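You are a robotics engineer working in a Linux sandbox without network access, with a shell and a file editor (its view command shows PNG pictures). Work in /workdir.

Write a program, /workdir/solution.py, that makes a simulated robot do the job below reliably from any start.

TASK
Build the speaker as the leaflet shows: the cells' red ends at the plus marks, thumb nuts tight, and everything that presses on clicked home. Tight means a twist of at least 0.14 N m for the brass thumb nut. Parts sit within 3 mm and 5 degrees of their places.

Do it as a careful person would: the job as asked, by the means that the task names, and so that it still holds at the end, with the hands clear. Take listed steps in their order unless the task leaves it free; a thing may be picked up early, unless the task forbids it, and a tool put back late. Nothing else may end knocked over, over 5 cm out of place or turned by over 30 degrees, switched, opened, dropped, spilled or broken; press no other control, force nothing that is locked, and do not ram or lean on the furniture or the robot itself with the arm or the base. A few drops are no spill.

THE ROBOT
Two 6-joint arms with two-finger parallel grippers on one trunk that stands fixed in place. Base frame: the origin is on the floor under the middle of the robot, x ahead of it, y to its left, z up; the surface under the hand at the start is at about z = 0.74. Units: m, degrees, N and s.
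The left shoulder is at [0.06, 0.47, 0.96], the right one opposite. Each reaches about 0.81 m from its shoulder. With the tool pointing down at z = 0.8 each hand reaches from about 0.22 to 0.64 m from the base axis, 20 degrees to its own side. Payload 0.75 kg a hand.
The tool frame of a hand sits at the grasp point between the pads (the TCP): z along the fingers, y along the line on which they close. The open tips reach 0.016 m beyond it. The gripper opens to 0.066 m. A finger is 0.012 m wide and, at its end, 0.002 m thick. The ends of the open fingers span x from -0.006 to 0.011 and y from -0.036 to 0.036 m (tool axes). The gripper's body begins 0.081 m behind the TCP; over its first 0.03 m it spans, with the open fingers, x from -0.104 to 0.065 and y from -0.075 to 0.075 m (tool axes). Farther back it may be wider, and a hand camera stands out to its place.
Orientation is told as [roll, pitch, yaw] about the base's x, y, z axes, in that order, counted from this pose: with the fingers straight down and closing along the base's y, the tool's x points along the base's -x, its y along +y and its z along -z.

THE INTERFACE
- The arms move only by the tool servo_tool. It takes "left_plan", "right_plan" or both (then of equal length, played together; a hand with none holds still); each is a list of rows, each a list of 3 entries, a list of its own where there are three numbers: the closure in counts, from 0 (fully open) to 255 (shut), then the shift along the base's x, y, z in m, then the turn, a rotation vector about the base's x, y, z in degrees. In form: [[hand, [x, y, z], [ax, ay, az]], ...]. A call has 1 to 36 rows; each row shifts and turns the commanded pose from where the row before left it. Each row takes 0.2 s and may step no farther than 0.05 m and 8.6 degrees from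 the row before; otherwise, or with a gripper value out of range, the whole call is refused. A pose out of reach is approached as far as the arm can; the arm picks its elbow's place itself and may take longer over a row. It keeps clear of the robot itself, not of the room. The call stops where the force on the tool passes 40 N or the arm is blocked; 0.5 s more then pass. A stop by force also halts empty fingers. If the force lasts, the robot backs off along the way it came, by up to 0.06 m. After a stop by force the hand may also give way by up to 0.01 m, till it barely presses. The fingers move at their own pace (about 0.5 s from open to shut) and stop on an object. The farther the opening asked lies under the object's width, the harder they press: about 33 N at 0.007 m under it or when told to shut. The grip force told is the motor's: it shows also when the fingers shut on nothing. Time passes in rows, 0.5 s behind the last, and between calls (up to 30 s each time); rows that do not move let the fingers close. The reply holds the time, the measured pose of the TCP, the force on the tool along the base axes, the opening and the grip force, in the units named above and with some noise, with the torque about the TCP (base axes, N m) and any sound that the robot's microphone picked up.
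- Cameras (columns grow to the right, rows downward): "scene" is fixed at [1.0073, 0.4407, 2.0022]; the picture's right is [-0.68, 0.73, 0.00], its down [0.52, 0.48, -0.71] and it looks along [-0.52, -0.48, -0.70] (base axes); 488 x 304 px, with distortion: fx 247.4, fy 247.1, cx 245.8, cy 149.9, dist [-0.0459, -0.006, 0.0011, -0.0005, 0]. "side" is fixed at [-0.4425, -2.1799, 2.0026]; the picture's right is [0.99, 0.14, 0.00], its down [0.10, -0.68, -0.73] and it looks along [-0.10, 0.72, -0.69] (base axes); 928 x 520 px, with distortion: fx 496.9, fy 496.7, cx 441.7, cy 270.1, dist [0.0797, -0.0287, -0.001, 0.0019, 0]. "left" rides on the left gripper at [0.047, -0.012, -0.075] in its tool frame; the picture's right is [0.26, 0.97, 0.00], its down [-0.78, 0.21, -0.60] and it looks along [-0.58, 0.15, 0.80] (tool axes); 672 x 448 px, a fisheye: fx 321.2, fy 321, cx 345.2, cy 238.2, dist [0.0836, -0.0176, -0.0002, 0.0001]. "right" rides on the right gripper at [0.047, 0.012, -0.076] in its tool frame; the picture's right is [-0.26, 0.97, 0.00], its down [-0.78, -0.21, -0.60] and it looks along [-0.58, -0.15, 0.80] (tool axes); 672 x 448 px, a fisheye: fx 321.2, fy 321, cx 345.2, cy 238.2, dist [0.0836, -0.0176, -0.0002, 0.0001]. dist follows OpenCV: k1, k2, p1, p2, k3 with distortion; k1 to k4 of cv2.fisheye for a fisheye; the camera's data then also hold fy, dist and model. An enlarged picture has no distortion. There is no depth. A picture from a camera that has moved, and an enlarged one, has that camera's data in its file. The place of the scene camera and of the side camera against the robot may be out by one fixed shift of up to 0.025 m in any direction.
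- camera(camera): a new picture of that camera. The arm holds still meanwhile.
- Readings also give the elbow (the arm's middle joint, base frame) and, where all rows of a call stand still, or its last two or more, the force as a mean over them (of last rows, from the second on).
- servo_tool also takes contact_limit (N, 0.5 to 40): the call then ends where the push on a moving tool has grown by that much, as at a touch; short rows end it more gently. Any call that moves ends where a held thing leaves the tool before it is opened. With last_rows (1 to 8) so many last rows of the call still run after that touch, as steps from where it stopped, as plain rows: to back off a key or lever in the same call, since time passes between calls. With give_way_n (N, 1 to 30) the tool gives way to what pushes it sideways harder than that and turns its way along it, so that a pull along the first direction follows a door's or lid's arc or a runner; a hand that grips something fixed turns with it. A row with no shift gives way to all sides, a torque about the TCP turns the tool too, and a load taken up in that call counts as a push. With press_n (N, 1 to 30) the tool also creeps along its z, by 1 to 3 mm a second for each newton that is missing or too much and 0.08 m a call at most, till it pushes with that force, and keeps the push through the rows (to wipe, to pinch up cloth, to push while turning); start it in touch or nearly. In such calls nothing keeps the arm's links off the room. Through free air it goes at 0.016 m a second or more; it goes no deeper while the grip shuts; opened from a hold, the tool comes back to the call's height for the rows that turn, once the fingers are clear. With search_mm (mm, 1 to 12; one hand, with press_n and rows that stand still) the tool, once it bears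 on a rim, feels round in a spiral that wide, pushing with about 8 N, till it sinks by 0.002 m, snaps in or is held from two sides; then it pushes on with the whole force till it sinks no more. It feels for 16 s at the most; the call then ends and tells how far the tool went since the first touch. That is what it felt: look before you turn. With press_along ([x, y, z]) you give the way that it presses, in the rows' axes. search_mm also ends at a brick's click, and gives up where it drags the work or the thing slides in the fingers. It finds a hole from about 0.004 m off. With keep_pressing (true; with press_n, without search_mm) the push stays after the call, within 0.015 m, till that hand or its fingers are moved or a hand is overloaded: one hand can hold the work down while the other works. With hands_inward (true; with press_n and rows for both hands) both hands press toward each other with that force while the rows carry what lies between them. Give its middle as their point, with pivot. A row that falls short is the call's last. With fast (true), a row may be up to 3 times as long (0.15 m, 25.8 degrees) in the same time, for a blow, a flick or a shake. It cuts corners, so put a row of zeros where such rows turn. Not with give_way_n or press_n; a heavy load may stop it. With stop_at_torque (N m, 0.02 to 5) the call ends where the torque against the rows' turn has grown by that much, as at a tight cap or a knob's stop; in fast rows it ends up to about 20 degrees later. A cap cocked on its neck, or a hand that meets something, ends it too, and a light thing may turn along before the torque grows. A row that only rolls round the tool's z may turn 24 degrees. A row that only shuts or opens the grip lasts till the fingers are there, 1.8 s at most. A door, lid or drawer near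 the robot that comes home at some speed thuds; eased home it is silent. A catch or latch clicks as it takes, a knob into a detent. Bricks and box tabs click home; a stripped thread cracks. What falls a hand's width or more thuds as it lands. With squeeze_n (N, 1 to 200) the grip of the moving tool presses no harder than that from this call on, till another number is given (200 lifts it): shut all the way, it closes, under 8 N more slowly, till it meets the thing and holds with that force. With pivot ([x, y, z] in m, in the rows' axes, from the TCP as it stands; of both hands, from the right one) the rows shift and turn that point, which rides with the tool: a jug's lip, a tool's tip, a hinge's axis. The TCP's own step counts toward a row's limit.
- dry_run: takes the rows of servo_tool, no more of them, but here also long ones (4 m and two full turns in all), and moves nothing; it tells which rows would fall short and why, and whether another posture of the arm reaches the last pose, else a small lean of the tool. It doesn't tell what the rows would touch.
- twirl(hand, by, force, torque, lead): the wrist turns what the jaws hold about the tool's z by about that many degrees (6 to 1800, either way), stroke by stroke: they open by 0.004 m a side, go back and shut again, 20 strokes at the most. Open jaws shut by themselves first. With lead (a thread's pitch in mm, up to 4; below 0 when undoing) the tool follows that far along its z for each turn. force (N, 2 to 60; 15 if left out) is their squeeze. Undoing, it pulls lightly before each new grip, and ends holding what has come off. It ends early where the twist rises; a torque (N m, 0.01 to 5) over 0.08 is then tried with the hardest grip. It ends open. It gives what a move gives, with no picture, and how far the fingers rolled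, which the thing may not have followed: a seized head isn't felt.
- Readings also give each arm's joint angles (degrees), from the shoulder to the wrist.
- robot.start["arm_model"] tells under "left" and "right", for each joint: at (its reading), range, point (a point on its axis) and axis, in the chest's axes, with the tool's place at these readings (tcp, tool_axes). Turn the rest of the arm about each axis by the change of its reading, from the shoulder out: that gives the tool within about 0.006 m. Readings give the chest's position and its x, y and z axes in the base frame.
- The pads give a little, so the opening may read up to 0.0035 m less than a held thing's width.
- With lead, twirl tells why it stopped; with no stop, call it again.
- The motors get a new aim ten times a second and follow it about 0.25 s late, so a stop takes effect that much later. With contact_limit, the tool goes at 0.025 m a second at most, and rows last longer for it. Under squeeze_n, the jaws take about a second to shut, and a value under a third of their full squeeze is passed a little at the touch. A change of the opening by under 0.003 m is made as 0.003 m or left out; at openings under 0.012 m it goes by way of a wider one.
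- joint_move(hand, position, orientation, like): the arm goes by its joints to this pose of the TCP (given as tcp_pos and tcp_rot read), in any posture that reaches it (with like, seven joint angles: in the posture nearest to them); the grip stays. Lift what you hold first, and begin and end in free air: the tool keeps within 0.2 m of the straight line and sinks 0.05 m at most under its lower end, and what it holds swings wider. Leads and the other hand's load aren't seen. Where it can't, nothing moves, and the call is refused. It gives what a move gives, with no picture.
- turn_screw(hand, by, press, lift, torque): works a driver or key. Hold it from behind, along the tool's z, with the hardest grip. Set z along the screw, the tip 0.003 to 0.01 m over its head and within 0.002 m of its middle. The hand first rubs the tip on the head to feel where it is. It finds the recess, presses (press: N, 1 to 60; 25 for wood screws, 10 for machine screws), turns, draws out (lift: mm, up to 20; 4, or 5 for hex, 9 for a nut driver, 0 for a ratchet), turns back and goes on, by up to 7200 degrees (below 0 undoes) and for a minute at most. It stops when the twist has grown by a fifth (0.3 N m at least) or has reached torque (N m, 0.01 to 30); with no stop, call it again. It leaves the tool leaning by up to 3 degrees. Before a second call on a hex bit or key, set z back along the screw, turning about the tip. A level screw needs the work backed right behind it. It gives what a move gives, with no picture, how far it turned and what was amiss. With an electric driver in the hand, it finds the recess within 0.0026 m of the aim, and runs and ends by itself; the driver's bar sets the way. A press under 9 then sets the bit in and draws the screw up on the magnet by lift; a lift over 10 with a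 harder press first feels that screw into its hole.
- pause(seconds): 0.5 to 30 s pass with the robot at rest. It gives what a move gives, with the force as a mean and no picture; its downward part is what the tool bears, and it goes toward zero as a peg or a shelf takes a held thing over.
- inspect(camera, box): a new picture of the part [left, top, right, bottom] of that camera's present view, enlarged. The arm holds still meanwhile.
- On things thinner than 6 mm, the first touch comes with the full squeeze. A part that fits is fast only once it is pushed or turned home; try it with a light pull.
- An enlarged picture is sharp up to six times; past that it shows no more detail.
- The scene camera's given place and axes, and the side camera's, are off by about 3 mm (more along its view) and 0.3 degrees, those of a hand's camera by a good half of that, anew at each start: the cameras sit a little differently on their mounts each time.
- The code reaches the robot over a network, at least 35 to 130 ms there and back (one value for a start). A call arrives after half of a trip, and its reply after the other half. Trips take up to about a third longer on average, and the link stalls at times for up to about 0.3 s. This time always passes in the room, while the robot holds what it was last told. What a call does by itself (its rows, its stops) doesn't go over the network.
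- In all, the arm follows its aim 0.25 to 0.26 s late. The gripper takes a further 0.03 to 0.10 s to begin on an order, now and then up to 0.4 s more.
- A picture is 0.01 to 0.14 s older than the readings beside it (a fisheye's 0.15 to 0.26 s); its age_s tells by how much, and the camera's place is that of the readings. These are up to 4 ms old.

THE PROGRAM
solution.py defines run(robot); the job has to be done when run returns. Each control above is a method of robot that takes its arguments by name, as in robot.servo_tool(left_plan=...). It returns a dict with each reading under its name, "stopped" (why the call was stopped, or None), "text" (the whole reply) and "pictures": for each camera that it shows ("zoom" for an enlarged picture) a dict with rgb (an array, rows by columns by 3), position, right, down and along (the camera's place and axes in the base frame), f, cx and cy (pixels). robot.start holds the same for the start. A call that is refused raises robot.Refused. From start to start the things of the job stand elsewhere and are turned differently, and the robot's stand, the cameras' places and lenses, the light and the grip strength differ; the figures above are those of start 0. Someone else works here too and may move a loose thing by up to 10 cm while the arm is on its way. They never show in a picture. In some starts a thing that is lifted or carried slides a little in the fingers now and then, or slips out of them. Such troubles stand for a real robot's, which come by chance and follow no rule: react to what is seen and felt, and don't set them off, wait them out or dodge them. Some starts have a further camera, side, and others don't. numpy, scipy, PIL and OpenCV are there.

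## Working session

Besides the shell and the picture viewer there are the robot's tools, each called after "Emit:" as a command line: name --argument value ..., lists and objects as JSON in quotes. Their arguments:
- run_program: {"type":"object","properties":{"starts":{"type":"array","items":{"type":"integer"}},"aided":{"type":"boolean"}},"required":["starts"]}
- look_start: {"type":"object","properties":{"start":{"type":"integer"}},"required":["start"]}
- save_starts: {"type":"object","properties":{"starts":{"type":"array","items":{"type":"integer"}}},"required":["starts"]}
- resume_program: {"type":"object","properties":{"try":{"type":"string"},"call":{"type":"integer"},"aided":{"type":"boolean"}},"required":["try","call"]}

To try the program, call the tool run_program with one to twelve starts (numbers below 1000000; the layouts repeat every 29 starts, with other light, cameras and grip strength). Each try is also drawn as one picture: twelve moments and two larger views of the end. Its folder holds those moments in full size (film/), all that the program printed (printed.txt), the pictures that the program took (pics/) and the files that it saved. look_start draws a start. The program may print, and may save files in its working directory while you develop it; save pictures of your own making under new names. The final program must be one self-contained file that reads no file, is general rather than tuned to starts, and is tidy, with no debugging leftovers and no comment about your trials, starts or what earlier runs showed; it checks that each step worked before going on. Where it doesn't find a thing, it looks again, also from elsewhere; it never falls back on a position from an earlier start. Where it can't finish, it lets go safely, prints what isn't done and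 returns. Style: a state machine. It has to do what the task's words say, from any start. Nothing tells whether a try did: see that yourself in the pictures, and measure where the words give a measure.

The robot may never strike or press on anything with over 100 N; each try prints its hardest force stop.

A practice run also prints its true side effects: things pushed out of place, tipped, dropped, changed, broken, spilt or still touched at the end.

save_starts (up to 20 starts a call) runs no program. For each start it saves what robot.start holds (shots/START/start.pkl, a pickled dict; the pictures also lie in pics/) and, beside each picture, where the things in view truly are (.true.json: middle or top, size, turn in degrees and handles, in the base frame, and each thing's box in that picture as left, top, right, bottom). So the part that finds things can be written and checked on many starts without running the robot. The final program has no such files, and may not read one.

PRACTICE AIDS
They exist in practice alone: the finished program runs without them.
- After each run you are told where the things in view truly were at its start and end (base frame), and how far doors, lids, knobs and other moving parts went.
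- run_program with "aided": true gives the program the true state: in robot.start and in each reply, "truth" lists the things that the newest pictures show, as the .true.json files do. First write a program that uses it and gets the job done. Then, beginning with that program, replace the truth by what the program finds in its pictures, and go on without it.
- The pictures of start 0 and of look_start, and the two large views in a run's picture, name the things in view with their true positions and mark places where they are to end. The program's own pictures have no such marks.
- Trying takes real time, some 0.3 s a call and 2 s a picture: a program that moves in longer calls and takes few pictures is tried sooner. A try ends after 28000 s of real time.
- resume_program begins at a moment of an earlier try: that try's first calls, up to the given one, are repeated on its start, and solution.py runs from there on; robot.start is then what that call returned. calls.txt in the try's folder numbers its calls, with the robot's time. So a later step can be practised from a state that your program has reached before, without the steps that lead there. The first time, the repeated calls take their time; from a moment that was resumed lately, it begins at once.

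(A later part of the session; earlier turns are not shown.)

```bash
cd /workdir; cat src/d_view.py src/e_eye.py
```

```text
# ---------------------------------------------------------------- pictures

TONES = {
    "red": lambda hue, sat, light: ((hue < 14) | (hue > 335)) & (sat > 0.33),
    "orange": lambda hue, sat, light: (hue > 12) & (hue < 42) & (sat > 0.5),
    "yellow": lambda hue, sat, light: (hue > 28) & (hue < 62) & (sat > 0.5),
    "green": lambda hue, sat, light: (hue > 85) & (hue < 175) & (sat > 0.22),
    "blue": lambda hue, sat, light: (hue > 192) & (hue < 245) & (sat > 0.36),
    "dark": lambda hue, sat, light: (light < 0.62) & ((sat < 0.4) | (light < 0.25)),
    "grey": lambda hue, sat, light: (light > 0.2) & (sat < 0.33),
    "pale": lambda hue, sat, light: (light > 0.55) & (sat < 0.38),
}


class Sighting:
    """A shape's pose as fitted to a picture, with the share of its edges that show and that agree."""

    def __init__(self, pose, agreement=0.0, shown=0.0, tone=0.0, spread=np.full(6, np.inf)):
        self.pose, self.agreement, self.shown, self.tone, self.spread = pose, agreement, shown, tone, spread

    @property
    def score(self):
        return self.agreement * min(1.0, self.tone + 0.3) * min(1.0, self.shown / 0.3)


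class View:
    """An enlarged picture with its camera's pose and the things (shape, pose) that stand in the way."""

    def __init__(self, picture, camera, covers=()):
        self.camera, self.covers = camera, list(covers)
        self.focal, self.centre = picture["f"], np.array([picture["cx"], picture["cy"]])
        self.rgb = np.ascontiguousarray(picture["rgb"])
        self.image = cv2.GaussianBlur(255 * (self.rgb.astype(np.float32) / 255) ** 0.8, (0, 0), 1.0)
        self.size = np.array(self.rgb.shape[1::-1])
        rise = np.linalg.norm(self.image[:, 1:] - self.image[:, :-1], axis=2)
        self.faintest = max(1.5, 3.0 * float(np.median(rise)))
        self.masks = {}

    def project(self, points):
        local = (points - self.camera[:3, 3]) @ self.camera[:3, :3]
        return local[..., :2] / np.maximum(local[..., 2:], 1e-3) * self.focal + self.centre

    def pixel_size(self, point):
        return max((point - self.camera[:3, 3]) @ self.camera[:3, 2], 0.03) / self.focal

    def inside(self, pixels):
        return ((pixels > 4) & (pixels < self.size - 5)).all(-1)

    def shows(self, points, others=()):
        seen = self.inside(self.project(points))
        for shape, pose in (*self.covers, *others):
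            back = inverse(pose)
            seen[seen] = ~shape.hides(carry(back, self.camera[:3, 3]), carry(back, points[seen]))
        return seen

    def edges_of(self, shape, pose, others=()):
        """The shape's edge samples in plain sight, and their share of those that it does not hide itself."""
        eye = carry(inverse(pose), self.camera[:3, 3])
        edges = shape.edges(eye)
        edges = edges[~shape.hides(eye, edges[:, :3])]
        seen = self.shows(carry(pose, edges[:, :3]), others)
        return edges[seen], seen.sum() / max(len(seen), 1)

    def mask(self, tone):
        if tone not in self.masks:
            hue, sat, value = cv2.split(cv2.cvtColor(cv2.GaussianBlur(self.rgb, (0, 0), 1.5).astype(np.float32) / 255,
                                                     cv2.COLOR_RGB2HSV))
            self.masks[tone] = TONES[tone](hue, sat, value / np.percentile(value, 75))
        return self.masks[tone]

    def sample(self, field, pixels):
        index = np.clip(np.round(pixels), 0, self.size - 1).astype(int)
        return field[index[..., 1], index[..., 0]]

    def tone_agreement(self, shape, pose, others=()):
        if not shape.spots:
            return 1.0
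        points = carry(pose, [point for point, _ in shape.spots])
        seen = self.shows(points, (*others, (shape, pose)))
        hits = np.array([self.sample(self.mask(tone), pixel) for (_, tone), pixel in zip(shape.spots, self.project(points))])
        return hits[seen].mean() if seen.any() else 0.7

    def probe(self, pose, edges, span):
        """For each edge sample: how far across it the picture has an edge, how strong that is, and how the sample
        moves across with a nudge of the pose."""
        points = carry(pose, edges[:, :3])
        pixels = self.project(points)
        along = unit(self.project(points + 1e-4 * edges[:, 3:] @ pose[:3, :3].T) - pixels)
        across = along[:, ::-1] * (1, -1)
        steps = np.arange(-span - 1.5, span + 1.51, 0.5)
        profile = 0
        for aside in (-3, -1, 1, 3):
            grid = (pixels[:, None] + steps[:, None] * across[:, None] + aside * along[:, None]).astype(np.float32)
            profile += cv2.remap(self.image, grid[..., 0], grid[..., 1], cv2.INTER_LINEAR, borderMode=cv2.BORDER_REPLICATE) / 4
        rise = np.linalg.norm(profile[:, 4:] - profile[:, :-4], axis=2)
        steps, middle = steps[3:-3], rise[:, 1:-1]
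        peaks = (middle >= rise[:, :-2]) & (middle > rise[:, 2:]) & (middle > self.faintest)
        appeal = peaks * np.minimum(middle, 8 * self.faintest) * np.exp(-0.5 * (steps / (0.6 * span)) ** 2)
        best, rows = appeal.argmax(1), np.arange(len(edges))
        before, peak, after = (rise[rows, best + k] for k in range(3))
        offset = steps[best] + 0.25 * (before - after) / np.minimum(before - 2 * peak + after, -1e-6)
        strength = (appeal.max(1) > 0) * np.minimum(peak / (2.5 * self.faintest), 1) * self.inside(pixels)
        local = (points - self.camera[:3, 3]) @ self.camera[:3, :3]
        slope = self.focal / local[:, 2:] * np.c_[across, -(across * local[:, :2]).sum(1) / local[:, 2]] @ self.camera[:3, :3].T
        return np.where(strength > 0, offset, 0), strength, np.c_[np.cross(points - pose[:3, 3], slope), slope]

    def fit(self, shape, guess, leeway, reach=3 * MM, others=(), start=None):
        """Moves the shape till its edges lie on the picture's. leeway is how far (turns, shifts; or their
        covariance) it may plausibly be from the guess, reach how far off the edges are sought at first."""
        prior = np.linalg.inv(np.diag(np.square(leeway)) if np.ndim(leeway) == 1 else leeway)
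        pose = guess if start is None else start
        pixel = self.pixel_size(carry(pose, shape.middle))
        finest = max(2.0, 0.45 * MM / pixel)
        for k, span in enumerate(np.geomspace(np.clip(reach / pixel, finest, 40), finest, 9)):
            if k % 4 == 0:
                edges, shown = self.edges_of(shape, pose, others)
                if len(edges) < 8:
                    return Sighting(pose)
            offset, strength, jacobian = self.probe(pose, edges, span)
            step, astray = np.zeros(6), gap(guess, pose)
            noise = max(span / 3, 1.0) ** 2 * max(1.0, len(edges) / 40)
            for _ in range(4):
                weight = strength / (1 + ((offset - jacobian @ step) / (span / 2.5)) ** 2) ** 2 / noise
                information = jacobian.T @ (jacobian * weight[:, None]) + prior
                step = np.linalg.solve(information, jacobian.T @ (weight * offset) + prior @ astray)
            pose = nudge(pose, step)
        offset, strength, _ = self.probe(pose, edges, 1.5 * finest)
        agreement = np.mean(strength * (np.abs(offset) < 0.7 * finest))
        return Sighting(pose, agreement, shown, self.tone_agreement(shape, pose, others),
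                        np.sqrt(np.diag(np.linalg.inv(information))))

    def edge_field(self, blur):
        """How clearly edges run at each pixel, with the direction as a doubled angle."""
        image = cv2.GaussianBlur(self.image, (0, 0), max(0.5, blur / 3))
        gx, gy = cv2.Sobel(image, -1, 1, 0) / 8, cv2.Sobel(image, -1, 0, 1) / 8
        field = np.dstack([(gx * gx - gy * gy).sum(2), 2 * (gx * gy).sum(2)])
        field /= np.linalg.norm(field, axis=2, keepdims=True) + (2.5 * self.faintest / max(1, blur / 2)) ** 2
        return cv2.GaussianBlur(field, (0, 0), max(0.5, blur / 2))

    def seek(self, shape, around, extent, turns=(0.0,), pitch=2 * MM, count=5, others=()):
        """Likely poses of a shape within an extent (x, y) of a pose, turned about the vertical by one of the turns."""
        xs, ys = (np.arange(-half, half + 1e-9, pitch) for half in extent)
        places = (np.array(np.meshgrid(xs, ys, [0.0])).reshape(3, -1).T + around[:3, 3]).astype(np.float32)
        places = places[self.inside(self.project(places + around[:3, :3] @ shape.middle))]
        if not len(places):
            return []
        rotations = [about_z(angle) @ around[:3, :3] for angle in turns]
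        known = self.open_sky(others)
        tones = np.ones((len(rotations), len(places)), np.float32)
        if shape.spots:
            tones[:] = 0
            fields = {tone: np.where(known, self.mask(tone), np.float32(0.5)) for tone in {t for _, t in shape.spots}}
            for row, rotation in zip(tones, rotations):
                for point, tone in shape.spots:
                    row += self.sample(fields[tone], self.project(places + rotation @ point)) / len(shape.spots)
        floor = max(0.6 * tones.max(), np.sort(tones, axis=None)[-min(tones.size, 40000)])
        field = self.edge_field(pitch / self.pixel_size(places.mean(0))) * known[..., None]
        lines = np.vstack(shape.top_lines)
        lines = lines[np.linspace(0, len(lines) - 1, min(len(lines), 90)).astype(int)]
        ranked = []
        for row, rotation in zip(tones, rotations):
            kept = places[row >= floor]
            if len(kept):
                points = kept[:, None] + lines[:, :3] @ rotation.T * MM
                pixels = self.project(points)
                along = unit(self.project(points + lines[:, 3:] @ rotation.T * 1e-4) - pixels)
                seen = self.sample(field, pixels)
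                match = (seen[..., 0] * (along[..., 1] ** 2 - along[..., 0] ** 2) - seen[..., 1] * 2 * along.prod(-1)).mean(1)
                score = (match + 0.1) * row[row >= floor] ** 2
                ranked += [(score[k], frame(rotation, kept[k])) for k in np.argsort(-score)[:400]]
        chosen = []
        for _, pose in sorted(ranked, key=lambda entry: -entry[0])[:3000]:
            if all(np.abs(carry(pose, shape.corners) - carry(other, shape.corners)).max() > 3.5 * pitch for other in chosen):
                chosen.append(pose)
                if len(chosen) == count:
                    break
        return chosen

    def open_sky(self, others=()):
        """The pixels that no cover hides, without the picture's border."""
        known = np.zeros(self.rgb.shape[:2], np.uint8)
        known[2:-2, 2:-2] = 1
        for shape, pose in (*self.covers, *others):
            for points in shape.hulls:
                pixels = np.clip(self.project(carry(pose, points)), -2e4, 2e4).astype(np.int32)
                cv2.fillConvexPoly(known, cv2.convexHull(pixels), 0)
        return known > 0


# ---------------------------------------------------------------- looking

def leeway(tilt, yaw, across, up):
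    """Standard deviations, from degrees and mm."""
    return np.array([tilt * DEG, tilt * DEG, yaw * DEG, across * MM, across * MM, up * MM])


def covariance(shape, pose, spread, pivot=None):
    """The spread, which may be given for a pivot's place and axes, with no freedom to spin for a round shape."""
    to_world = np.eye(6)
    if pivot is not None:
        to_world = np.kron(np.eye(2), pivot[:3, :3])
        to_world[3:, :3] = skew(pivot[:3, 3] - pose[:3, 3]) @ pivot[:3, :3]
    matrix = to_world @ np.diag(np.square(spread)) @ to_world.T
    if shape.round_about is not None:
        axis = np.r_[pose[:3, shape.round_about], 0, 0, 0]
        matrix = np.linalg.inv(np.linalg.inv(matrix) + 1e8 * np.outer(axis, axis))
    return matrix


def around(point, half_x, half_y, half_z=0.0):
    return box_corners((-half_x, -half_y, -half_z), (half_x, half_y, half_z)) + point


def pinpoint(view, shape, guess, spread, others=(), pivot=None, good=0.8):
    """Fits a shape near a guess; where the fit is poor, it tries the likely places round about."""
    prior = covariance(shape, guess, spread, pivot)
    best = view.fit(shape, guess, prior, min(spread[3], 4 * MM), others)
    if best.score < good:
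        extent = 2.5 * spread[3]
        pitch = max(extent / 12, 0.6 * MM)
        count = 0 if shape.round_about == 2 else min(int(2.5 * spread[2] * shape.size[0] / (3 * pitch)), 6)
        turns = np.linspace(-2.5, 2.5, 2 * count + 1) * spread[2] * min(count, 1)
        for start in view.seek(shape, guess, (extent, extent), turns, pitch, 4, others):
            best = max(best, view.fit(shape, guess, prior, 2.5 * pitch, others, start), key=lambda seen: seen.score)
    if 0.3 < best.score < good:
        best = max(best, view.fit(shape, guess, prior, 3 * MM, others, best.pose), key=lambda seen: seen.score)
    return best


def discover(view, shape, centre, extent, turns, count=4):
    """The best fits of a level shape anywhere in a region, seen by a camera whose own pose is known only roughly."""
    found = []
    for guess in view.seek(shape, frame(None, centre), extent, turns, 4 * MM, count):
        prior = covariance(shape, guess, leeway(3.5, 6, 12, 14))
        best = view.fit(shape, guess, prior, 9 * MM)
        for step in np.array([(4, 0, 0), (-4, 0, 0), (0, 4, 0), (0, -4, 0), (0, 0, 12), (0, 0, -12)]) if len(found) < 2 else ():
            if best.score < 0.8:
                ray = unit(view.camera[:3, 3] - guess[:3, 3])
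                start = nudge(guess, np.r_[step[:2] * DEG, 0, ray * step[2] * MM])
                best = max(best, view.fit(shape, guess, prior, 7 * MM, start=start), key=lambda seen: seen.score)
        found.append(best)
    return sorted(found, key=lambda seen: -seen.score)


class Eye:
    """An arm's camera. It learns its own mount and the arm's joint errors from what it sees."""

    def __init__(self, arm):
        self.arm = arm
        picture = arm.robot.start["pictures"][arm.side]
        self.lens = np.array([[picture["f"], 0, picture["cx"]], [0, picture["fy"], picture["cy"]], [0, 0, 1]])
        self.distortion = np.array(picture["dist"], float)
        self.size = np.array(picture["rgb"].shape[1::-1])
        self.given_mount = inverse(arm.forward(arm.joints)[0]) @ camera_pose(picture)
        self.mount = self.given_mount.copy()
        self.mount_turn = np.zeros(3)
        self.landmarks = []

    def look(self, points, covers=()):
        """An enlarged picture that takes in these points."""
        arm = self.arm
        local = carry(inverse(arm.pose @ self.mount), points)
        rays = local[:, :2] / np.maximum(local[:, 2:], 0.01)
        rays = np.clip(rays, (-1.25, -1.05), (1.25, 0.7))
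        middle, half = (rays.max(0) + rays.min(0)) / 2, np.maximum(np.ptp(rays, axis=0) / 2, 0.16)
        sides = middle + half * np.array([(-1, 0), (1, 0), (0, -1), (0, 1)])
        pixels = cv2.fisheye.distortPoints(sides[None], self.lens, self.distortion)[0]
        low = np.clip(pixels.min(0), 0, self.size - 60)
        high = np.clip(pixels.max(0), low + 50, self.size)
        picture = arm.robot.inspect(camera=arm.side, box=[int(v) for v in (*low, *high)])["pictures"]["zoom"]
        arm.joints = arm.solve(camera_pose(picture) @ inverse(self.given_mount), arm.joints)
        return View(picture, arm.pose @ self.mount, [(fingers_shape(arm.opening), arm.pose), *covers])

    def lookout(self, target, distance, swing=0.0, lean=0.0):
        """A pose from which the camera has the target at about this distance, clear of the fingers."""
        arm, target = self.arm, np.asarray(target, float)
        poses = []
        for extra in np.array([0, 5, -5, 10, -10, 15, 20, -20, 25, 30, 35, 40]) * DEG:
            for share in (1.0, 0.5, 0.0):
                pose = tool_pose((0, 0, 0), arm.bearing(target) + share * swing, lean + extra)
                sight = pose[:3, :3] @ turn((0, -6 * DEG, 0)) @ UP
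                pose[:3, 3] = target - distance * sight - pose[:3, :3] @ self.mount[:3, 3]
                pose[2, 3] = max(pose[2, 3], TRAVEL_Z - 0.02)
                poses.append(pose)
        strain = arm.strain(np.array(poses))
        return poses[int(np.argmin(np.maximum(strain, 0.5)))]

    def learn_mount(self):
        """Finds the camera's true place on the hand from the open fingers."""
        shape = fingers_shape(self.arm.opening)
        view = self.look(carry(self.arm.pose, shape.corners))
        view.covers, tool = [], self.arm.pose
        shape.blocks = []
        seen = view.fit(shape, tool, leeway(0.02, 0.02, 2.5, 2.5), 4 * MM)
        if seen.agreement > 0.6:
            self.mount[:3, 3] -= (inverse(tool) @ seen.pose)[:3, 3]
        return seen.agreement > 0.6

    def note(self, name, seen, level, round_shape=False):
        """Keeps the sighting of a level thing that stands still at a known height, to calibrate by."""
        noise = np.hypot(seen.spread, leeway(0.2, 0.15, 0.6, 0.6))
        noise[2] = np.inf if round_shape else noise[2]
        self.landmarks.append((name, self.arm.joints, inverse(self.arm.pose @ self.mount) @ seen.pose, level, noise))

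    def calibrate(self):
        """Fits the joint errors and the mount's turn to all landmarks; gives where these now are."""
        arm = self.arm
        names = list(dict.fromkeys(mark[0] for mark in self.landmarks))
        unturned = frame(turn(-self.mount_turn) @ self.mount[:3, :3], self.mount[:3, 3])
        expected = np.r_[np.full(6, 2.0), np.full(3, 3.0), np.full(3, 0.25)] * DEG

        def sightings(values):
            mount = nudge(unturned, np.r_[values[9:], 0, 0, 0])
            return [arm.forward(joints + arm.amiss(joints, values[:9]))[0] @ mount @ local for _, joints, local, _, _ in self.landmarks]

        def places(poses):
            found = {}
            for name in names:
                own = [(pose, mark[3]) for pose, mark in zip(poses, self.landmarks) if mark[0] == name]
                yaw = np.angle(sum(np.exp(1j * yaw_of(pose)) for pose, _ in own))
                found[name] = frame(about_z(yaw), (*np.mean([pose[:2, 3] for pose, _ in own], axis=0), own[0][1]))
            return found

        def residuals(values):
            values = np.r_[arm.errors[0], values[1:]]
            poses = sightings(values)
            found = places(poses)
            misfits = np.concatenate([gap(pose, found[mark[0]]) / mark[4] for pose, mark in zip(poses, self.landmarks)])
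            return np.r_[misfits / (1 + (misfits / 3) ** 2) ** 0.25, values / expected]

        values = least_squares(residuals, np.r_[arm.errors, self.mount_turn], x_scale=DEG, max_nfev=8).x
        values[0] = arm.errors[0]
        arm.errors, self.mount_turn = values[:9], values[9:]
        self.mount = nudge(unturned, np.r_[self.mount_turn, 0, 0, 0])
        return places(sightings(values))
```

```bash
cd /workdir; cat src/f_plan.py src/g_bench.py
```

```text
# ---------------------------------------------------------------- planning

LEANS = np.array([0, 6, 12, 17, 22, 27, -8]) * DEG
HOVER = 0.045
FINGER_POINTS = np.array([(x, y, z) for z, xs, ys in ((16.4, (-1.8, 3.5, 8.7), (0.8,)), (8, (-5, 10.5), (0.5, 5)), (0, (-8, 2, 12), (8.5,)),
                                                      (-10, (-12, 1, 14), (13,)), (-30, (-20, 18), (22,)))
                          for x in xs for y in ys]) * MM
BODY_POINTS = np.array([(x, y, z) for x, z in ((72, -62), (40, -55), (-104, -81)) for y in (-35, 0, 35)]) * MM


def hand_points(opening):
    finger = FINGER_POINTS + (0, opening / 2, 0)
    return np.r_[finger, finger * (1, -1, 1), BODY_POINTS]


def clearance(poses, opening, obstacles):
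    """For each tool pose, about how far the hand stays from the obstacles (shape, pose), up to 0.01 m."""
    points = np.einsum("nij,kj->nki", poses[:, :3, :3], hand_points(opening)) + poses[:, None, :3, 3]
    room = np.full(points.shape[:2], 0.01)
    for shape, pose in obstacles:
        local = carry(inverse(pose), points)
        near = (np.abs(local - shape.middle) < shape.size / 2 + 0.01).all(-1)
        for planes in shape.blocks if near.any() else ():
            room[near] = np.minimum(room[near], (local[near] @ planes[:, :3].T + planes[:, 3]).max(1))
    return room.min(1)


def grip_pose(spot, heading, lean, pad_x=3 * MM):
    """The tool pose with the pads over the spot and the lowest fingertip at its height."""
    pose = tool_pose((0, 0, 0), heading, lean)
    pad, tips = carry(pose, (pad_x, 0, 11 * MM)), carry(pose, [(-1.8 * MM, 0, 16.4 * MM), (8.7 * MM, 0, 16.4 * MM)])
    pose[:3, 3] = spot - (pad[0], pad[1], tips[:, 2].min())
    return pose


def jaw_width(part):
    return min(part.width + 0.012, OPEN_WIDTH)


def best_spin(arm, part, place, grip, obstacles, opening):
    """The cost of the best way to have the part at this place with this grip, and the part's pose for it."""
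    spins = np.arange(0, 360 if part.round else 1, 10) * DEG
    poses = np.array([place @ frame(about_z(spin)) for spin in spins])
    tools = poses @ grip
    strain = np.maximum(arm.strain(tools), arm.strain(shift(z=part.entry + 0.03) @ tools))
    twist = np.abs(wrap(heading_of(tools) - arm.bearing(tools[:, :3, 3])))
    cost = np.where(strain < 1, strain ** 2 + 0.15 * twist, np.inf)
    if np.isfinite(cost).any():
        cost += 1.5 * np.maximum(1 - clearance(tools, opening, obstacles) / (4 * MM), 0) ** 2
    best = int(np.argmin(cost))
    return cost[best], poses[best]


def plan_grip(arm, part, source, target, loose, built, leans=LEANS):
    """The best grip that suits both places: (cost, tool pose in the part's frame, the part's pose as picked)."""
    best = (np.inf, None, None)
    for heading in part.headings:
        for lean in leans:
            grip = grip_pose(part.spot, heading, lean, 0.0 if part is NUT else 3 * MM)
            cost, picked = best_spin(arm, part, source, grip, loose, jaw_width(part))
            if np.isfinite(cost):
                cost += best_spin(arm, part, target, grip, built, part.width + 0.006)[0] + 0.6 * (lean / (20 * DEG)) ** 2
            if cost < best[0]:
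                best = (cost, grip, picked)
    return best


def footprint(shape, pose, count=13):
    low, high = shape.corners.min(0), shape.corners.max(0)
    if shape.round_about == 2:
        return carry(pose, ring_points(high[0], 0, 8))
    corners = np.array([(low[0], low[1], 0), (high[0], low[1], 0), (high[0], high[1], 0), (low[0], high[1], 0)])
    return carry(pose, np.vstack([np.linspace(a, b, count) for a, b in zip(corners, np.roll(corners, -1, axis=0))]))


def flat_distance(shape, poses, points):
    """How far the nearest of the points lies outside the shape's outline from above, for each pose."""
    local = np.einsum("nki,nij->nkj", points - poses[:, None, :3, 3], poses[:, :3, :3])[..., :2]
    if shape.round_about == 2:
        return np.linalg.norm(local, axis=-1).min(1) - shape.size[0] / 2
    beyond = np.abs(local) - shape.size[:2] / 2
    return (np.linalg.norm(np.maximum(beyond, 0), axis=-1) + np.minimum(beyond.max(-1), 0)).min(1)


def flat_poses(xs, ys, yaws, z=TABLE_Z):
    return np.array([frame(about_z(yaw), (x, y, z)) for x, y, yaw in zip(xs, ys, yaws)])


def shell_trouble(poses, left, right, table_edge):
    """By how much (m) the worst of the later steps would be out of easy reach, for each pose of the shell."""
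    def beyond(arm, x, y, allowance):
        place = poses[:, :2, :2] @ (x * MM, y * MM) + poses[:, :2, 3]
        return np.linalg.norm(place - arm.shoulder[:2], axis=1) - (arm.upper_arm + arm.forearm - 0.035) - allowance

    terms = [beyond(left, 0, y, 0.055) for y in (-18, 18)] + [beyond(left, -110, 0, 0.0), beyond(right, -24, 0, 0.06)]
    terms += [np.minimum(beyond(left, x, y, 0.0), beyond(right, x, y, 0.0)) for x, y in STUD_PLACES]
    nearest = np.min([poses[:, 0, :2] @ np.multiply(place, MM) + poses[:, 0, 3] for place in STUD_PLACES], axis=0)
    return np.max(terms, axis=0) + 10 * np.maximum(max(table_edge + 0.016, 0.24) - nearest, 0)


def shell_grips():
    """Ways to take the shell by a wall, and how good each is."""
    walls = [((x, y * 53.6), heading) for x in (0, -45, 45, -85, 85) for y in (-1, 1) for heading in (0, 180)]
    walls += [((x * 128.6, 0), heading) for x in (-1, 1) for heading in (90, 270)]
    grips = [(grip_pose(np.array([*spot, WALL_TOP - 15]) * MM, heading * DEG, lean * DEG), abs(spot[0]) / 400 + lean / 60)
             for spot, heading in walls for lean in (0, 12, 24)]
    return np.array([grip for grip, _ in grips]), np.array([cost for _, cost in grips])


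def plan_drag(arms, start, goal, obstacles, table_edge):
    """The first stretch of the best way to slide the shell to the goal: (arm, grip, the shell's poses on the way)."""
    spots = flat_poses(*np.array(np.meshgrid(table_edge + np.arange(0.1, 0.25, 0.01), goal[1, 3] + np.arange(-0.1, 0.1, 0.005), 0.0)).reshape(3, -1))
    room = np.linalg.norm(spots[:, None, :2, 3] - obstacles[:, :2], axis=2).min(1) - np.hypot(0.13, 0.055)
    worth = np.minimum(room, 0.015) - 0.05 * np.linalg.norm((spots - goal)[:, :2, 3], axis=1)
    hub = spots[np.argmax(worth), :2, 3]
    first, least = np.r_[start[:2, 3], yaw_of(start)], wrap(yaw_of(goal) - yaw_of(start))
    grips, grip_costs = shell_grips()
    best = (np.inf, None)
    for swing in (least, least - np.sign(least) * 2 * np.pi):
        last = np.r_[goal[:2, 3], first[2] + swing]
        for corners in ([first, last], [first, np.r_[hub, first[2]], np.r_[hub, last[2]], last],
                        [first, np.r_[first[0], hub[1], first[2]], np.r_[hub, first[2]], np.r_[hub, last[2]], last]):
            path = [first]
            for a, b in zip(corners, corners[1:]):
                path += list(np.linspace(a, b, int(np.linalg.norm((b - a) * (1, 1, 0.14)) / 0.012) + 2)[1:])
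            poses = flat_poses(*np.array(path).T)
            room = flat_distance(SHELL, poses, obstacles)
            cost = 300 * max(0.0, min(0.006, room[0], room[-1]) - room.min()) + 0.01 * len(poses)
            tools = poses[:, None] @ grips
            strain = np.array([arm.strain(tools) for arm in arms])
            usable = np.array([arm.strain(shift(z=0.035) @ tools) for arm in arms]) < 1
            usable &= strain < 0.9
            stretch, at = None, 0
            for _ in range(4):
                lengths = np.cumprod(usable[:, at:], axis=1).sum(1)
                k, g = np.unravel_index(np.argmax(lengths - grip_costs - strain[:, at:].mean(1).clip(0, 1) / 2), lengths.shape)
                if lengths[k, g] < 2:
                    break
                stretch = stretch or (arms[k], grips[g], poses[:lengths[k, g]])
                at, cost = at + lengths[k, g] - 1, cost + 1
                if at == len(poses) - 1:
                    break
            cost += 0.3 * (len(poses) - 1 - at)
            if stretch and cost < best[0]:
                best = (cost, stretch)
    return best[1]


# ---------------------------------------------------------------- the bench

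PANEL_REGION, GRILLE_REGION, SHELL_REGION = (0.555, 0.275), (0.485, -0.345), (0.49, -0.02)
SURVEY_ANGLES = ((0.25, 45, 0), (0.22, -45, 12))
FOUND = 0.55


class Item:
    """A loose part where it was last seen."""

    def __init__(self, part, seen):
        self.part, self.pose, self.score = part, seen.pose, seen.score


def loose_spread(part, across):
    """How far a loose part may lie from where it is believed to be."""
    return leeway(7, 5, across, 5) if part is BOARD else leeway(0.6, 4, across, 3)


def spot_parts(view, part, centre, extent, others):
    """All parts of a kind that lie in a region of the view."""
    shape, found = part.shape, []
    turns = np.arange(0, 1 if part.round else 360, 4 if part is PANEL else 7) * DEG
    pitch = np.clip(shape.size.max() / 12, 1.5 * MM, 4 * MM)
    for start in view.seek(shape, frame(None, (*centre[:2], part.rest)), extent, turns, pitch, 7 if part is NUT else 4, others):
        prior = covariance(shape, start, loose_spread(part, 4))
        seen = view.fit(shape, start, prior, 2 * pitch, others)
        for tilt in np.array([(10, 0), (-10, 0), (0, 10), (0, -10)]) * DEG if part is BOARD and not found else ():
            if 0.2 < seen.score < 0.75:
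                other = view.fit(shape, start, prior, 2 * pitch, others, nudge(start, np.r_[tilt, 0, 0, 0, 0]))
                seen = max(seen, other, key=lambda sighting: sighting.score)
        if seen.score > FOUND and seen.shown > 0.45:
            found.append(Item(part, seen))
    return found


class Bench:
    """What is known of the table: the shell, what is built into it, the trays and the loose parts."""

    def __init__(self):
        self.steps = leaflet()
        self.shell = None
        self.stock, self.trays = [], {}
        self.table_edge = None

    @property
    def closed(self):
        return any(step.done for step in self.steps if step.part is PANEL)

    def built(self):
        return [(SHELL, self.shell)] + [(step.part.shape, self.shell @ step.seat) for step in self.steps if step.done]

    def loose(self, but=None):
        return [(item.part.shape, item.pose) for item in self.stock if item is not but]

    def wanted(self):
        return list(dict.fromkeys(step.part for step in self.steps if not step.done))

    def obstacles(self):
        """Points round all that stands on the table but the shell."""
        return np.vstack([footprint(TRAY, tray, 30) for tray in self.trays.values()]
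                         + [footprint(shape, pose) for shape, pose in self.loose()])

    def enter(self, item):
        """Adds a loose part, unless a better sighting claims its place or enough of its kind are known."""
        def clash(other):
            apart = np.linalg.norm((item.pose - other.pose)[:2, 3])
            if item.part is other.part:
                return apart < 0.8 * item.part.shape.size[:2].min()
            big, small = sorted((item, other), key=lambda entry: -entry.part.shape.size[0])
            return flat_distance(big.part.shape, big.pose[None], small.pose[None, :3, 3])[0] < (-0.005 if big.part is BOARD else 0)

        rivals = [other for other in self.stock if clash(other)]
        if all(other.score * other.part.shape.size[0] ** 0.2 < item.score * item.part.shape.size[0] ** 0.2 for other in rivals):
            self.stock = [other for other in self.stock if other not in rivals] + [item]
        kind = sorted((other for other in self.stock if other.part is item.part), key=lambda other: -other.score)
        needed = sum(step.part is item.part and not step.done for step in self.steps)
        self.stock = [other for other in self.stock if other not in kind[needed:]]

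    def take_in(self, view, centre, extent, parts):
        for part in parts:
            for item in spot_parts(view, part, centre, extent, self.built()):
                self.enter(item)

    def patches(self):
        """The middles of the patches of table where loose parts may lie, and the arm that sees each best."""
        left, right = self.trays["left"], self.trays["right"]
        middle = (left[:3, 3] + right[:3, 3]) / 2
        near = [("left", carry(left, (-0.06, 0, 0))), ("left", middle + (-0.08, 0.03, 0)), ("left", middle + (0.08, 0.03, 0)),
                ("right", carry(right, (-0.07, 0, 0))), ("right", carry(right, (0.07, 0, 0))),
                ("right", middle + (-0.08, -0.1, 0)), ("right", middle + (0.08, -0.1, 0))]
        far = [(side, carry(self.trays[side], (x, y * sign, 0))) for side, sign in (("left", 1), ("right", -1))
               for x, y in ((0.1, 0), (-0.1, 0.17), (0.08, 0.17), (-0.17, 0), (0.22, 0))]
        return near, far

    def sight_speaker(self, view, across, near=None):
        """Fits the shell, or the panel once that is on; gives the sighting as one of the shell."""
        seat = shift(z=PANEL_SEAT * MM * self.closed)
        shape = PANEL.shape if self.closed else SHELL
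        others = [thing for thing in self.built()[1:] if thing[0] is not shape]
        pivot = None if near is None else frame(None, near)
        seen = pinpoint(view, shape, self.shell @ seat, leeway(0.6, 0.4 + across / 5, across, 3), others, pivot, 0.65)
        seen.pose = seen.pose @ inverse(seat)
        return seen

    def faces_right_way(self, view, pose):
        """The shell looks alike when turned round but for two pins: above 0 if they are where this pose has them."""
        spread = leeway(0.1, 0.1, 0.3, 0.3)
        scores = [view.fit(PINS, guess, spread, 0.5 * MM).agreement for guess in (pose, pose @ frame(about_z(np.pi)))]
        return scores[0] - scores[1]

    def find_table_edge(self, view):
        """The table's near edge: the first line across the view, nearer than the trays, where its colour ends."""
        limit = min(footprint(TRAY, tray)[:, 0].min() for tray in self.trays.values()) - 0.012
        middle = (self.trays["left"][1, 3] + self.trays["right"][1, 3]) / 2
        xs = limit - np.arange(0, 0.12, 0.001)
        grid = np.stack(np.meshgrid(xs, middle + np.arange(-0.1, 0.2, 0.004), [TABLE_Z], indexing="ij"), -1)[:, :, 0]
        seen = view.shows(grid.reshape(-1, 3), self.built()).reshape(grid.shape[:2])
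        colours = view.sample(view.image, view.project(grid))
        both = seen[5:] & seen[:-5]
        changed = np.linalg.norm(colours[5:] - colours[:-5], axis=2) > 0.12 * np.linalg.norm(colours[:-5], axis=2)
        lines = np.flatnonzero((changed & both).sum(1) > np.maximum(0.75 * both.sum(1), 15))
        self.table_edge = xs[lines[0] + 5] if len(lines) else limit

    def best_place(self, left, right):
        """Where on the free table the shell is easiest to work on."""
        middle = (self.trays["left"][1, 3] + self.trays["right"][1, 3]) / 2
        grid = np.meshgrid(max(self.table_edge, 0.22) + np.arange(0.058, 0.16, 0.006), middle + np.arange(-0.08, 0.081, 0.006),
                           np.arange(-120, -59, 5) * DEG)
        poses = flat_poses(*np.array(grid).reshape(3, -1))
        room = flat_distance(SHELL, poses, self.obstacles())
        cost = shell_trouble(poses, left, right, self.table_edge) + 10 * np.maximum(0.008 - room, 0)
        return poses[np.argmin(cost + 0.01 * np.abs(poses[:, 0, 0]))]

    def resting_spots(self, part):
        """Free places, on the panel or the table, where one hand can leave a part for the other."""
        radius = part.shape.size[0] / 2
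        spots = []
        if self.closed and radius < 0.027:
            spots = [self.shell @ shift(x * MM, y * MM, PANEL_TOP * MM) for x in (-85, -42, 42, 85) for y in (-42, 42)]
        grid = np.meshgrid(self.table_edge + np.arange(0.04, 0.4, 0.02), np.arange(-0.16, 0.161, 0.04), [0.0])
        table = flat_poses(*np.array(grid).reshape(3, -1))
        obstacles = np.vstack([self.obstacles(), footprint(SHELL, self.shell, 27)])
        free = (flat_distance(part.shape, table, obstacles) > 0.018)
        for shape, pose in [(SHELL, self.shell)] + [(TRAY, tray) for tray in self.trays.values()]:
            free &= (np.abs(carry(inverse(pose), table[:, :3, 3])[:, :2]) > shape.size[:2] / 2).any(1)
        spots += sorted(table[free], key=lambda spot: spot[0, 3] + abs(spot[1, 3]))[:10]
        return spots
```

```bash
cd /workdir; cat src/h_job.py
```

```text
# ---------------------------------------------------------------- the job

MOST_STATES, MOST_TRIES, MOST_TROUBLES = 400, 6, 30
PATCH = (0.10, 0.16)
NUT_TORQUE, NUT_PITCH = 0.2, 1.0


class Job:
    """The state machine: each state does its work, checks it, and returns the name of the next."""

    def __init__(self, robot):
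        self.robot = robot
        self.arms = {side: Arm(robot, side) for side in ("left", "right")}
        self.left, self.right = self.arms.values()
        self.left.partner, self.right.partner = self.right, self.left
        self.eyes = {arm: Eye(arm) for arm in self.arms.values()}
        self.bench = Bench()
        self.arm = self.left
        self.step = self.item = self.grip = self.spot = None
        self.state = "prepare"
        self.troubles = self.drags = 0

    def run(self):
        for _ in range(MOST_STATES):
            if self.state == "finish":
                break
            self.advance()
        self.finish()

    def advance(self):
        try:
            self.state = getattr(self, self.state)()
        except (Trouble, self.robot.Refused) as trouble:
            print(f"{self.state}: {trouble}")
            self.troubles += 1
            self.state = "recover" if self.troubles < MOST_TROUBLES else "finish"

    # ------------------------------------------------------------ helpers

    @property
    def eye(self):
        return self.eyes[self.arm]

    def park(self, arm):
        goal = tool_pose((0.35, 0.93 * arm.shoulder[1], 0.99), 0.0)
        if arm.miss(goal)[0] > 0.03:
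            arm.travel(goal)

    def use(self, arm):
        self.park(arm.partner)
        self.arm = arm

    def view_of(self, centre, extent, distance, swing=0.0, lean=0.0):
        """Goes to look at a region from above."""
        self.arm.travel(self.eye.lookout(centre, distance, swing * DEG, lean * DEG))
        return self.eye.look(around(centre, *extent))

    def view_patch(self, centre, extent=PATCH, distance=0.28, heading=0.0):
        return self.view_of(centre, extent, distance, heading - self.arm.bearing(centre) / DEG)

    def first_sight(self, shape, region, level, turns, wanted=1):
        """Finds things of a shape in a wide region, looking from several places if need be."""
        for offset, swing in (((0, 0), 0), ((-0.08, 0), 30), ((0.08, 0), -30), ((0, 0.1), 0), ((0, -0.1), 0)):
            centre = np.array([*np.add(region, offset), level])
            view = self.view_patch(centre, (0.2, 0.27), 0.38, swing)
            found = [seen for seen in discover(view, shape, centre, (0.17, 0.2), turns) if seen.score > 0.45]
            if found:
                return found
        raise Trouble(f"the {shape.name} is nowhere to be seen")

    def study(self, shape, guess, level, angles=SURVEY_ANGLES):
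        """Looks at a level thing from several sides and calibrates the arm by it; gives its pose and the views."""
        name, views = f"{shape.name} {len(self.eye.landmarks)}", []
        for distance, swing, lean in angles:
            view = self.view_of(carry(guess, shape.middle), np.ptp(carry(guess, shape.corners), axis=0)[:2] / 2 + 0.03, distance, swing, lean)
            centre = np.r_[guess[:2, 3], level]
            turns = yaw_of(guess) + np.arange(-8, 9, 2) * DEG * (shape.round_about is None)
            found = discover(view, shape, centre, (0.04, 0.04), np.unique(turns), 2)
            if found and found[0].score > 0.45:
                self.eye.note(name, found[0], level, shape.round_about is not None)
                views.append((view, found[0].pose))
                guess = self.eye.calibrate()[name]
        if len(views) < 2:
            raise Trouble(f"the {shape.name} does not show clearly")
        return guess, views

    # ------------------------------------------------------------ getting to know the table

    def prepare(self):
        for arm in sorted(self.arms.values(), key=lambda arm: arm.pose[2, 3]):
            self.park(arm)
        for eye in self.eyes.values():
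            eye.arm.send([], 2)
            eye.learn_mount()
        return "survey"

    def survey(self):
        """Calibrates each arm by a big part in its tray and by the shell, which also ties the two together."""
        bench, angles = self.bench, ((0.3, 0, 0), *SURVEY_ANGLES)
        shells, facing = [], 0.0
        for arm, part, region in ((self.left, PANEL, PANEL_REGION), (self.right, GRILLE, GRILLE_REGION)):
            self.use(arm)
            found = self.first_sight(part.shape, region, part.rest, np.arange(-115, -64, 3) * DEG if part is PANEL else [0.0])
            self.study(part.shape, levelled(found[0].pose), part.rest, angles)
            guess = shells[0] if shells else self.first_sight(SHELL, SHELL_REGION, TABLE_Z, np.arange(0, 180, 3) * DEG)[0].pose
            shell, views = self.study(SHELL, levelled(guess), TABLE_Z, angles)
            shells.append(shell)
            facing += sum(bench.faces_right_way(view, pose) for view, pose in views)
        self.tie_arms(*shells)
        places = {arm: eye.calibrate() for arm, eye in self.eyes.items()}
        (panel, bench.shell), (grille, _) = (list(places[arm].values())[-2:] for arm in (self.left, self.right))
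        if facing < 0:
            bench.shell = bench.shell @ frame(about_z(np.pi))
        bench.enter(Item(PANEL, Sighting(panel, 1, 1, 1)))
        bench.trays["left"] = frame(about_z(yaw_of(panel) + np.pi / 2), (*panel[:2, 3], TABLE_Z)) @ shift(x=-0.095)
        bench.trays["right"] = shift(*grille[:2, 3], TABLE_Z)
        self.place_right_tray()
        return "take_stock"

    def tie_arms(self, left_shell, right_shell):
        """Turns each arm about its shoulder till both see the shell in one place."""
        columns = [np.r_[1.0, np.cross(UP, shell[:3, 3] - arm.shoulder)[:2]] * sign
                   for arm, shell, sign in ((self.left, left_shell, 1), (self.right, right_shell, -1))]
        weights = 1 / np.array([0.4 * DEG, 2 * MM, 2 * MM])
        turns = np.linalg.lstsq(np.r_[np.transpose(columns) * weights[:, None], np.eye(2) / (2 * DEG)],
                                np.r_[gap(right_shell, left_shell)[2:5] * weights, 0, 0], rcond=None)[0]
        for arm, angle in zip((self.left, self.right), turns):
            arm.errors[0] += angle * arm.axes[0, 2]

    def place_right_tray(self):
        """The right tray lies under the two grilles."""
        self.use(self.right)
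        centre = self.bench.trays["right"][:3, 3]
        view = self.view_patch(centre, (0.11, 0.2), 0.3)
        self.bench.take_in(view, centre, (0.1, 0.19), (GRILLE, DRIVER))
        grilles = sorted((item.pose[:2, 3] for item in self.bench.stock if item.part is GRILLE), key=lambda place: place[1])
        if len(grilles) == 2:
            across = grilles[1] - grilles[0]
            yaw = np.clip(np.arctan2(-across[0], across[1]), -12 * DEG, 12 * DEG)
            self.bench.trays["right"] = frame(about_z(yaw), (*np.mean(grilles, axis=0), TABLE_Z)) @ shift(x=-0.02)

    def take_stock(self):
        bench = self.bench
        for side, centre in sorted(bench.patches()[0], key=lambda patch: patch[0] == "left"):
            self.use(self.arms[side])
            parts = [part for part in bench.wanted() if part is not PANEL]
            bench.take_in(self.view_patch(centre), centre, PATCH, parts)
        near = np.array([bench.trays["left"][0, 3] - 0.21, bench.trays["left"][1, 3] - 0.25, TABLE_Z])
        bench.find_table_edge(self.view_of(near, (0.09, 0.17), 0.3))
        return "shift_shell"

    def search(self):
        """Looks over the table again for the part that is next, nearest first and each time from another side."""
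        bench, part = self.bench, self.step.part
        near, far = bench.patches()
        home = "left" if part in (CELL, BOARD, PANEL, NUT) else "right"
        start = bench.trays[home][:3, 3] if self.item is None or self.item.part is not part else self.item.pose[:3, 3]
        patches = [(self.arm.side, start)] * (self.item is not None and self.item.part is part)
        patches += sorted(near, key=lambda patch: np.linalg.norm(patch[1] - start)) + far
        for side, centre in patches:
            self.use(self.arms[side])
            centre = np.r_[centre[:2], TRAY_Z]
            view = self.view_patch(centre, np.add(PATCH, 0.1 * (part is PANEL)), 0.28 + 0.1 * (part is PANEL), (0, 25, -25)[self.step.tries % 3])
            bench.take_in(view, centre, PATCH, [part])
            if any(item.part is part for item in bench.stock):
                break
        return "choose"

    def find_speaker(self):
        """Finds the shell again, also if it has been moved."""
        bench = self.bench
        centre = carry(bench.shell, SHELL.middle)
        for extent, distance, swing in ((0.025, 0.27, 0), (0.11, 0.36, 20), (0.11, 0.36, -30)):
            view = self.view_of(centre, np.ptp(carry(bench.shell, SHELL.corners), axis=0)[:2] / 2 + extent, distance, swing)
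            seen = bench.sight_speaker(view, 5)
            if seen.score < FOUND:
                seat = shift(z=PANEL_SEAT * MM * bench.closed)
                turns = yaw_of(bench.shell) + np.arange(-45, 46, 3) * DEG
                found = discover(view, PANEL.shape if bench.closed else SHELL, (bench.shell @ seat)[:3, 3], (0.12, 0.12), turns)
                if found and found[0].score > seen.score:
                    seen = found[0]
                    seen.pose = seen.pose @ inverse(seat)
            if seen.score > 0.45:
                bench.shell = frame(about_z(yaw_of(seen.pose)), (*seen.pose[:2, 3], TABLE_Z))
                return seen.pose
        raise Trouble("the shell does not show clearly")

    def shift_shell(self):
        """Slides the shell by its wall to where both hands reach it well."""
        bench = self.bench
        goal = bench.best_place(self.left, self.right)
        now, best = shell_trouble(np.array([bench.shell, goal]), self.left, self.right, bench.table_edge)
        plan = now > max(best + 0.008, 0) and self.drags < 7 and plan_drag(
            [self.left, self.right], bench.shell, goal, bench.obstacles(), bench.table_edge)
        if not plan:
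            return "choose"
        self.drags += 1
        arm, grip, poses = plan
        self.use(arm)
        arm.set_opening(0.02)
        arm.travel(arm.within_reach(shift(z=HOVER + 0.02) @ bench.shell @ grip))
        seen = bench.sight_speaker(self.eye.look(around(carry(bench.shell, grip[:3, 3]), 0.09, 0.09)), 5)
        if seen.score > 0.45 and np.abs(gap(seen.pose, bench.shell)[3:]).max() < 0.015:
            self.close_on(seen.pose @ grip, 0.024, 2.8 * MM)
            height = (arm.pose @ inverse(grip))[2, 3] - TABLE_Z
            free = arm.move(*(shift(z=height) @ poses[1:] @ grip), pace=0.015, rests=3)
            bench.shell = frame(about_z(yaw_of(arm.pose @ inverse(grip))), (*(arm.pose @ inverse(grip))[:2, 3], TABLE_Z))
            arm.require(free, arm.pose, np.inf)
            self.let_go(0.02)
        self.find_speaker()
        return "shift_shell"

    # ------------------------------------------------------------ handling

    def close_on(self, tool, depth, width):
        """Goes down round a thing from this far above, and shuts the fingers on it."""
        arm, above = self.arm, shift(z=depth) @ tool
        arm.require(arm.move(above, pace=0.015), above, 0.012)
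        arm.settle(above, 0.8 * MM)
        if not arm.glide(tool, 0.006):
            raise Trouble("the fingers came down on something")
        arm.settle(tool, 0.8 * MM, 2)
        arm.set_opening(0)
        if not -4.5 * MM < arm.opening - width < 2 * MM:
            raise Trouble("the fingers did not shut on the part")

    def let_go(self, width):
        arm = self.arm
        arm.set_opening(width)
        above = arm.within_reach(shift(z=HOVER) @ arm.pose)
        arm.require(arm.move(shift(z=0.018) @ arm.pose, above, pace=0.015, rests=0), above, np.inf)

    def choose(self):
        """Takes the leaflet's next step and plans which hand does it, and whether the other must hand the part over."""
        bench = self.bench
        self.step = step = next((step for step in bench.steps if not step.done), None)
        if step is None or step.tries >= MOST_TRIES:
            return "finish"
        step.tries += 1
        part, target = step.part, bench.shell @ step.seat
        items = [item for item in bench.stock if item.part is part]
        if not items:
            return "search"
        leans = LEANS[:1] if part is NUT else LEANS
        plans = [(*plan_grip(arm, part, item.pose, target, bench.loose(item) + bench.built(), bench.built(), leans), arm, item, None)
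                 for item in items for arm in self.arms.values()]
        if part.round and min(plan[0] for plan in plans) > 1.5:
            for spot in bench.resting_spots(part):
                things = bench.loose() + bench.built()
                onward = {arm: plan_grip(arm, part, spot, target, things, bench.built(), leans)[0] for arm in self.arms.values()}
                last = min(onward, key=onward.get)
                for item in items if np.isfinite(onward[last]) else ():
                    cost, grip, picked = plan_grip(last.partner, part, item.pose, spot, bench.loose(item) + bench.built(), things)
                    plans.append((cost + onward[last] + 1.0, grip, picked, last.partner, item, spot))
        cost, self.grip, picked, arm, self.item, self.spot = min(plans, key=lambda plan: plan[0])
        if not np.isfinite(cost):
            raise Trouble(f"no hand reaches both the {part.name} and its place")
        self.item.pose = picked
        self.use(arm)
        return "pick"

    def pick(self):
        arm, item, part = self.arm, self.item, self.item.part
        arm.set_opening(jaw_width(part))
        for across in (5, 2):
            before = item.pose
            arm.travel(self.peek_pose(part, item.pose @ self.grip, HOVER))
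            view = self.eye.look(carry(item.pose, part.shape.corners * 1.0 + np.sign(part.shape.corners - part.shape.middle) * 0.015))
            seen = pinpoint(view, part.shape, item.pose, loose_spread(part, across), self.bench.loose(item))
            if seen.score < 0.45:
                self.bench.stock.remove(item)
                return "search"
            item.pose = seen.pose
            if np.abs(carry(before, part.shape.corners) - carry(item.pose, part.shape.corners)).max() < 4 * MM:
                break
        tool = item.pose @ self.grip
        self.close_on(tool, part.shape.corners[:, 2].max() - part.spot[2] + 4 * MM, part.width)
        self.bench.stock.remove(item)
        self.grip = inverse(item.pose) @ arm.pose
        self.grip = self.grip @ shift(y=carry(inverse(self.grip), part.spot)[1])
        above = arm.within_reach(shift(z=HOVER) @ tool)
        arm.require(arm.move(shift(z=0.015) @ tool, above, pace=0.012, rests=0), above, np.inf)
        return "place" if self.spot is None else "set_down"

    def peek_pose(self, part, tool, height):
        """Above a tool pose, and a little aside so that the camera sees past the fingers and the part."""
        aside = -unit(tool[:3, 0] * (1, 1, 0)) * min(part.shape.size[:2].min() / 2, 0.045)
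        for share in (1.0, 0.5, 0.0):
            pose = shift(*(aside * share + UP * height)) @ tool
            if self.arm.strain(pose) < 0.9:
                break
        return self.arm.within_reach(pose)

    def holds(self, part):
        return self.arm.closure == 255 and -4.5 * MM < self.arm.opening - part.width < 2.5 * MM

    def look_past_part(self, point):
        """A view of a point's surroundings and of the held part, by which it corrects the grip."""
        arm, part = self.arm, self.step.part
        if not self.holds(part):
            raise Trouble(f"the {part.name} has left the fingers")
        corners = carry(arm.pose @ inverse(self.grip), part.shape.corners)
        view = self.eye.look(np.r_[corners, around(point, 0.055, 0.055)])
        spread = np.array([1.0 * DEG, 3 * DEG, 0.7 * DEG, 2 * MM, 0.4 * MM, 1.5 * MM])
        seen = pinpoint(view, part.shape, arm.pose @ inverse(self.grip), spread, pivot=arm.pose @ shift(z=0.012), good=0.65)
        if seen.score > 0.35:
            self.grip = inverse(seen.pose) @ arm.pose
        view.covers.append((part.shape, arm.pose @ inverse(self.grip)))
        return view

    def set_down(self):
        """Leaves the part where the other hand reaches it."""
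        arm, bench, part = self.arm, self.bench, self.step.part
        target = best_spin(arm, part, self.spot, self.grip, bench.loose() + bench.built(), part.width + 0.006)[1]
        arm.travel(self.peek_pose(part, target @ self.grip, HOVER))
        seen = bench.sight_speaker(self.look_past_part(target[:3, 3]), 4, target[:3, 3])
        if seen.score > 0.45 and target[2, 3] > TRAY_Z:
            target = seen.pose @ inverse(bench.shell) @ target
        above = shift(z=0.012) @ target @ self.grip
        arm.require(arm.move(above, pace=0.015), above, 0.012)
        arm.settle(above, 1.5 * MM)
        arm.glide(shift(z=-4 * MM) @ target @ self.grip)
        self.item.pose = frame(target[:3, :3], (*(arm.pose @ inverse(self.grip))[:2, 3], self.spot[2, 3]))
        self.let_go(jaw_width(part))
        bench.stock.append(self.item)
        return "choose"

    def place(self):
        """Brings the part over its seat by what the camera shows of both, and lowers it."""
        arm, bench, step, part = self.arm, self.bench, self.step, self.step.part
        seat = inverse(bench.shell) @ best_spin(arm, part, bench.shell @ step.seat, self.grip, bench.built(), part.width + 0.006)[1]
        shell = bench.shell
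        for k, across in enumerate((4, 1.5)):
            tool = shell @ seat @ self.grip
            arm.travel(shift(z=part.entry + 0.008) @ tool if k else self.peek_pose(part, tool, part.entry + 0.032))
            view = self.look_past_part((shell @ seat)[:3, 3])
            seen = bench.sight_speaker(view, across, (shell @ seat)[:3, 3])
            if seen.score > 0.45:
                shell = bench.shell = seen.pose
            elif not k:
                self.find_speaker()
                raise Trouble(f"the seat of the {part.name} does not show clearly")
            if step.peg and not k:
                foot = shell @ shift(*seat[:2, 3], PANEL_TOP * MM)
                peg = pinpoint(view, step.peg, foot, leeway(0.2, 0, 0.8, 0.3), bench.built()[1:], good=0.0)
                if peg.score > 0.5:
                    seat[:2, 3] = (inverse(shell) @ peg.pose)[:2, 3]
        self.target = shell @ seat
        tool = self.target @ self.grip
        arm.settle(shift(z=part.entry + 4 * MM) @ tool, 0.4 * MM)
        arm.glide(shift(z=part.entry + 1 * MM) @ tool, 0.003)
        arm.settle(shift(z=part.entry + 1 * MM) @ tool, 0.5 * MM, 3)
        arm.heard.clear()
        arm.glide(tool, 0.003)
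        return "screw" if part is NUT else "press"

    def height_left(self):
        """How far the held part still stands above its seat."""
        return (self.arm.pose @ inverse(self.grip) - self.target)[2, 3]

    def press(self):
        arm, part = self.arm, self.step.part
        if part.clicks or self.height_left() > 2 * MM:
            arm.press(30 if part.clicks else 6)
        self.let_go(min(part.width + 0.007, OPEN_WIDTH))
        return "check"

    def screw(self):
        arm = self.arm
        for _ in range(4):
            arm.take(self.robot.twirl(hand=arm.side, by=1800, torque=NUT_TORQUE, lead=NUT_PITCH))
            if "twist" in arm.reply["text"]:
                break
        self.let_go(jaw_width(NUT))
        return "check"

    def check(self):
        """Looks at the part in its seat from aslant."""
        arm, bench, step, part = self.arm, self.bench, self.step, self.step.part
        centre = carry(bench.shell @ step.seat, part.shape.middle)
        view = self.view_of(centre, part.shape.size[:2].max() / 2 + (0.03, 0.03), 0.13 + part.shape.size[0] / 3, 0, 20)
        step.done = True
        return "choose"

    def recover(self):
        return "finish"

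    def finish(self):
        missing = [step.part.name for step in self.bench.steps if not step.done]
        print("Not done: " + ", ".join(missing) if missing else "The speaker is built.")


def run(robot):
    Job(robot).run()
```

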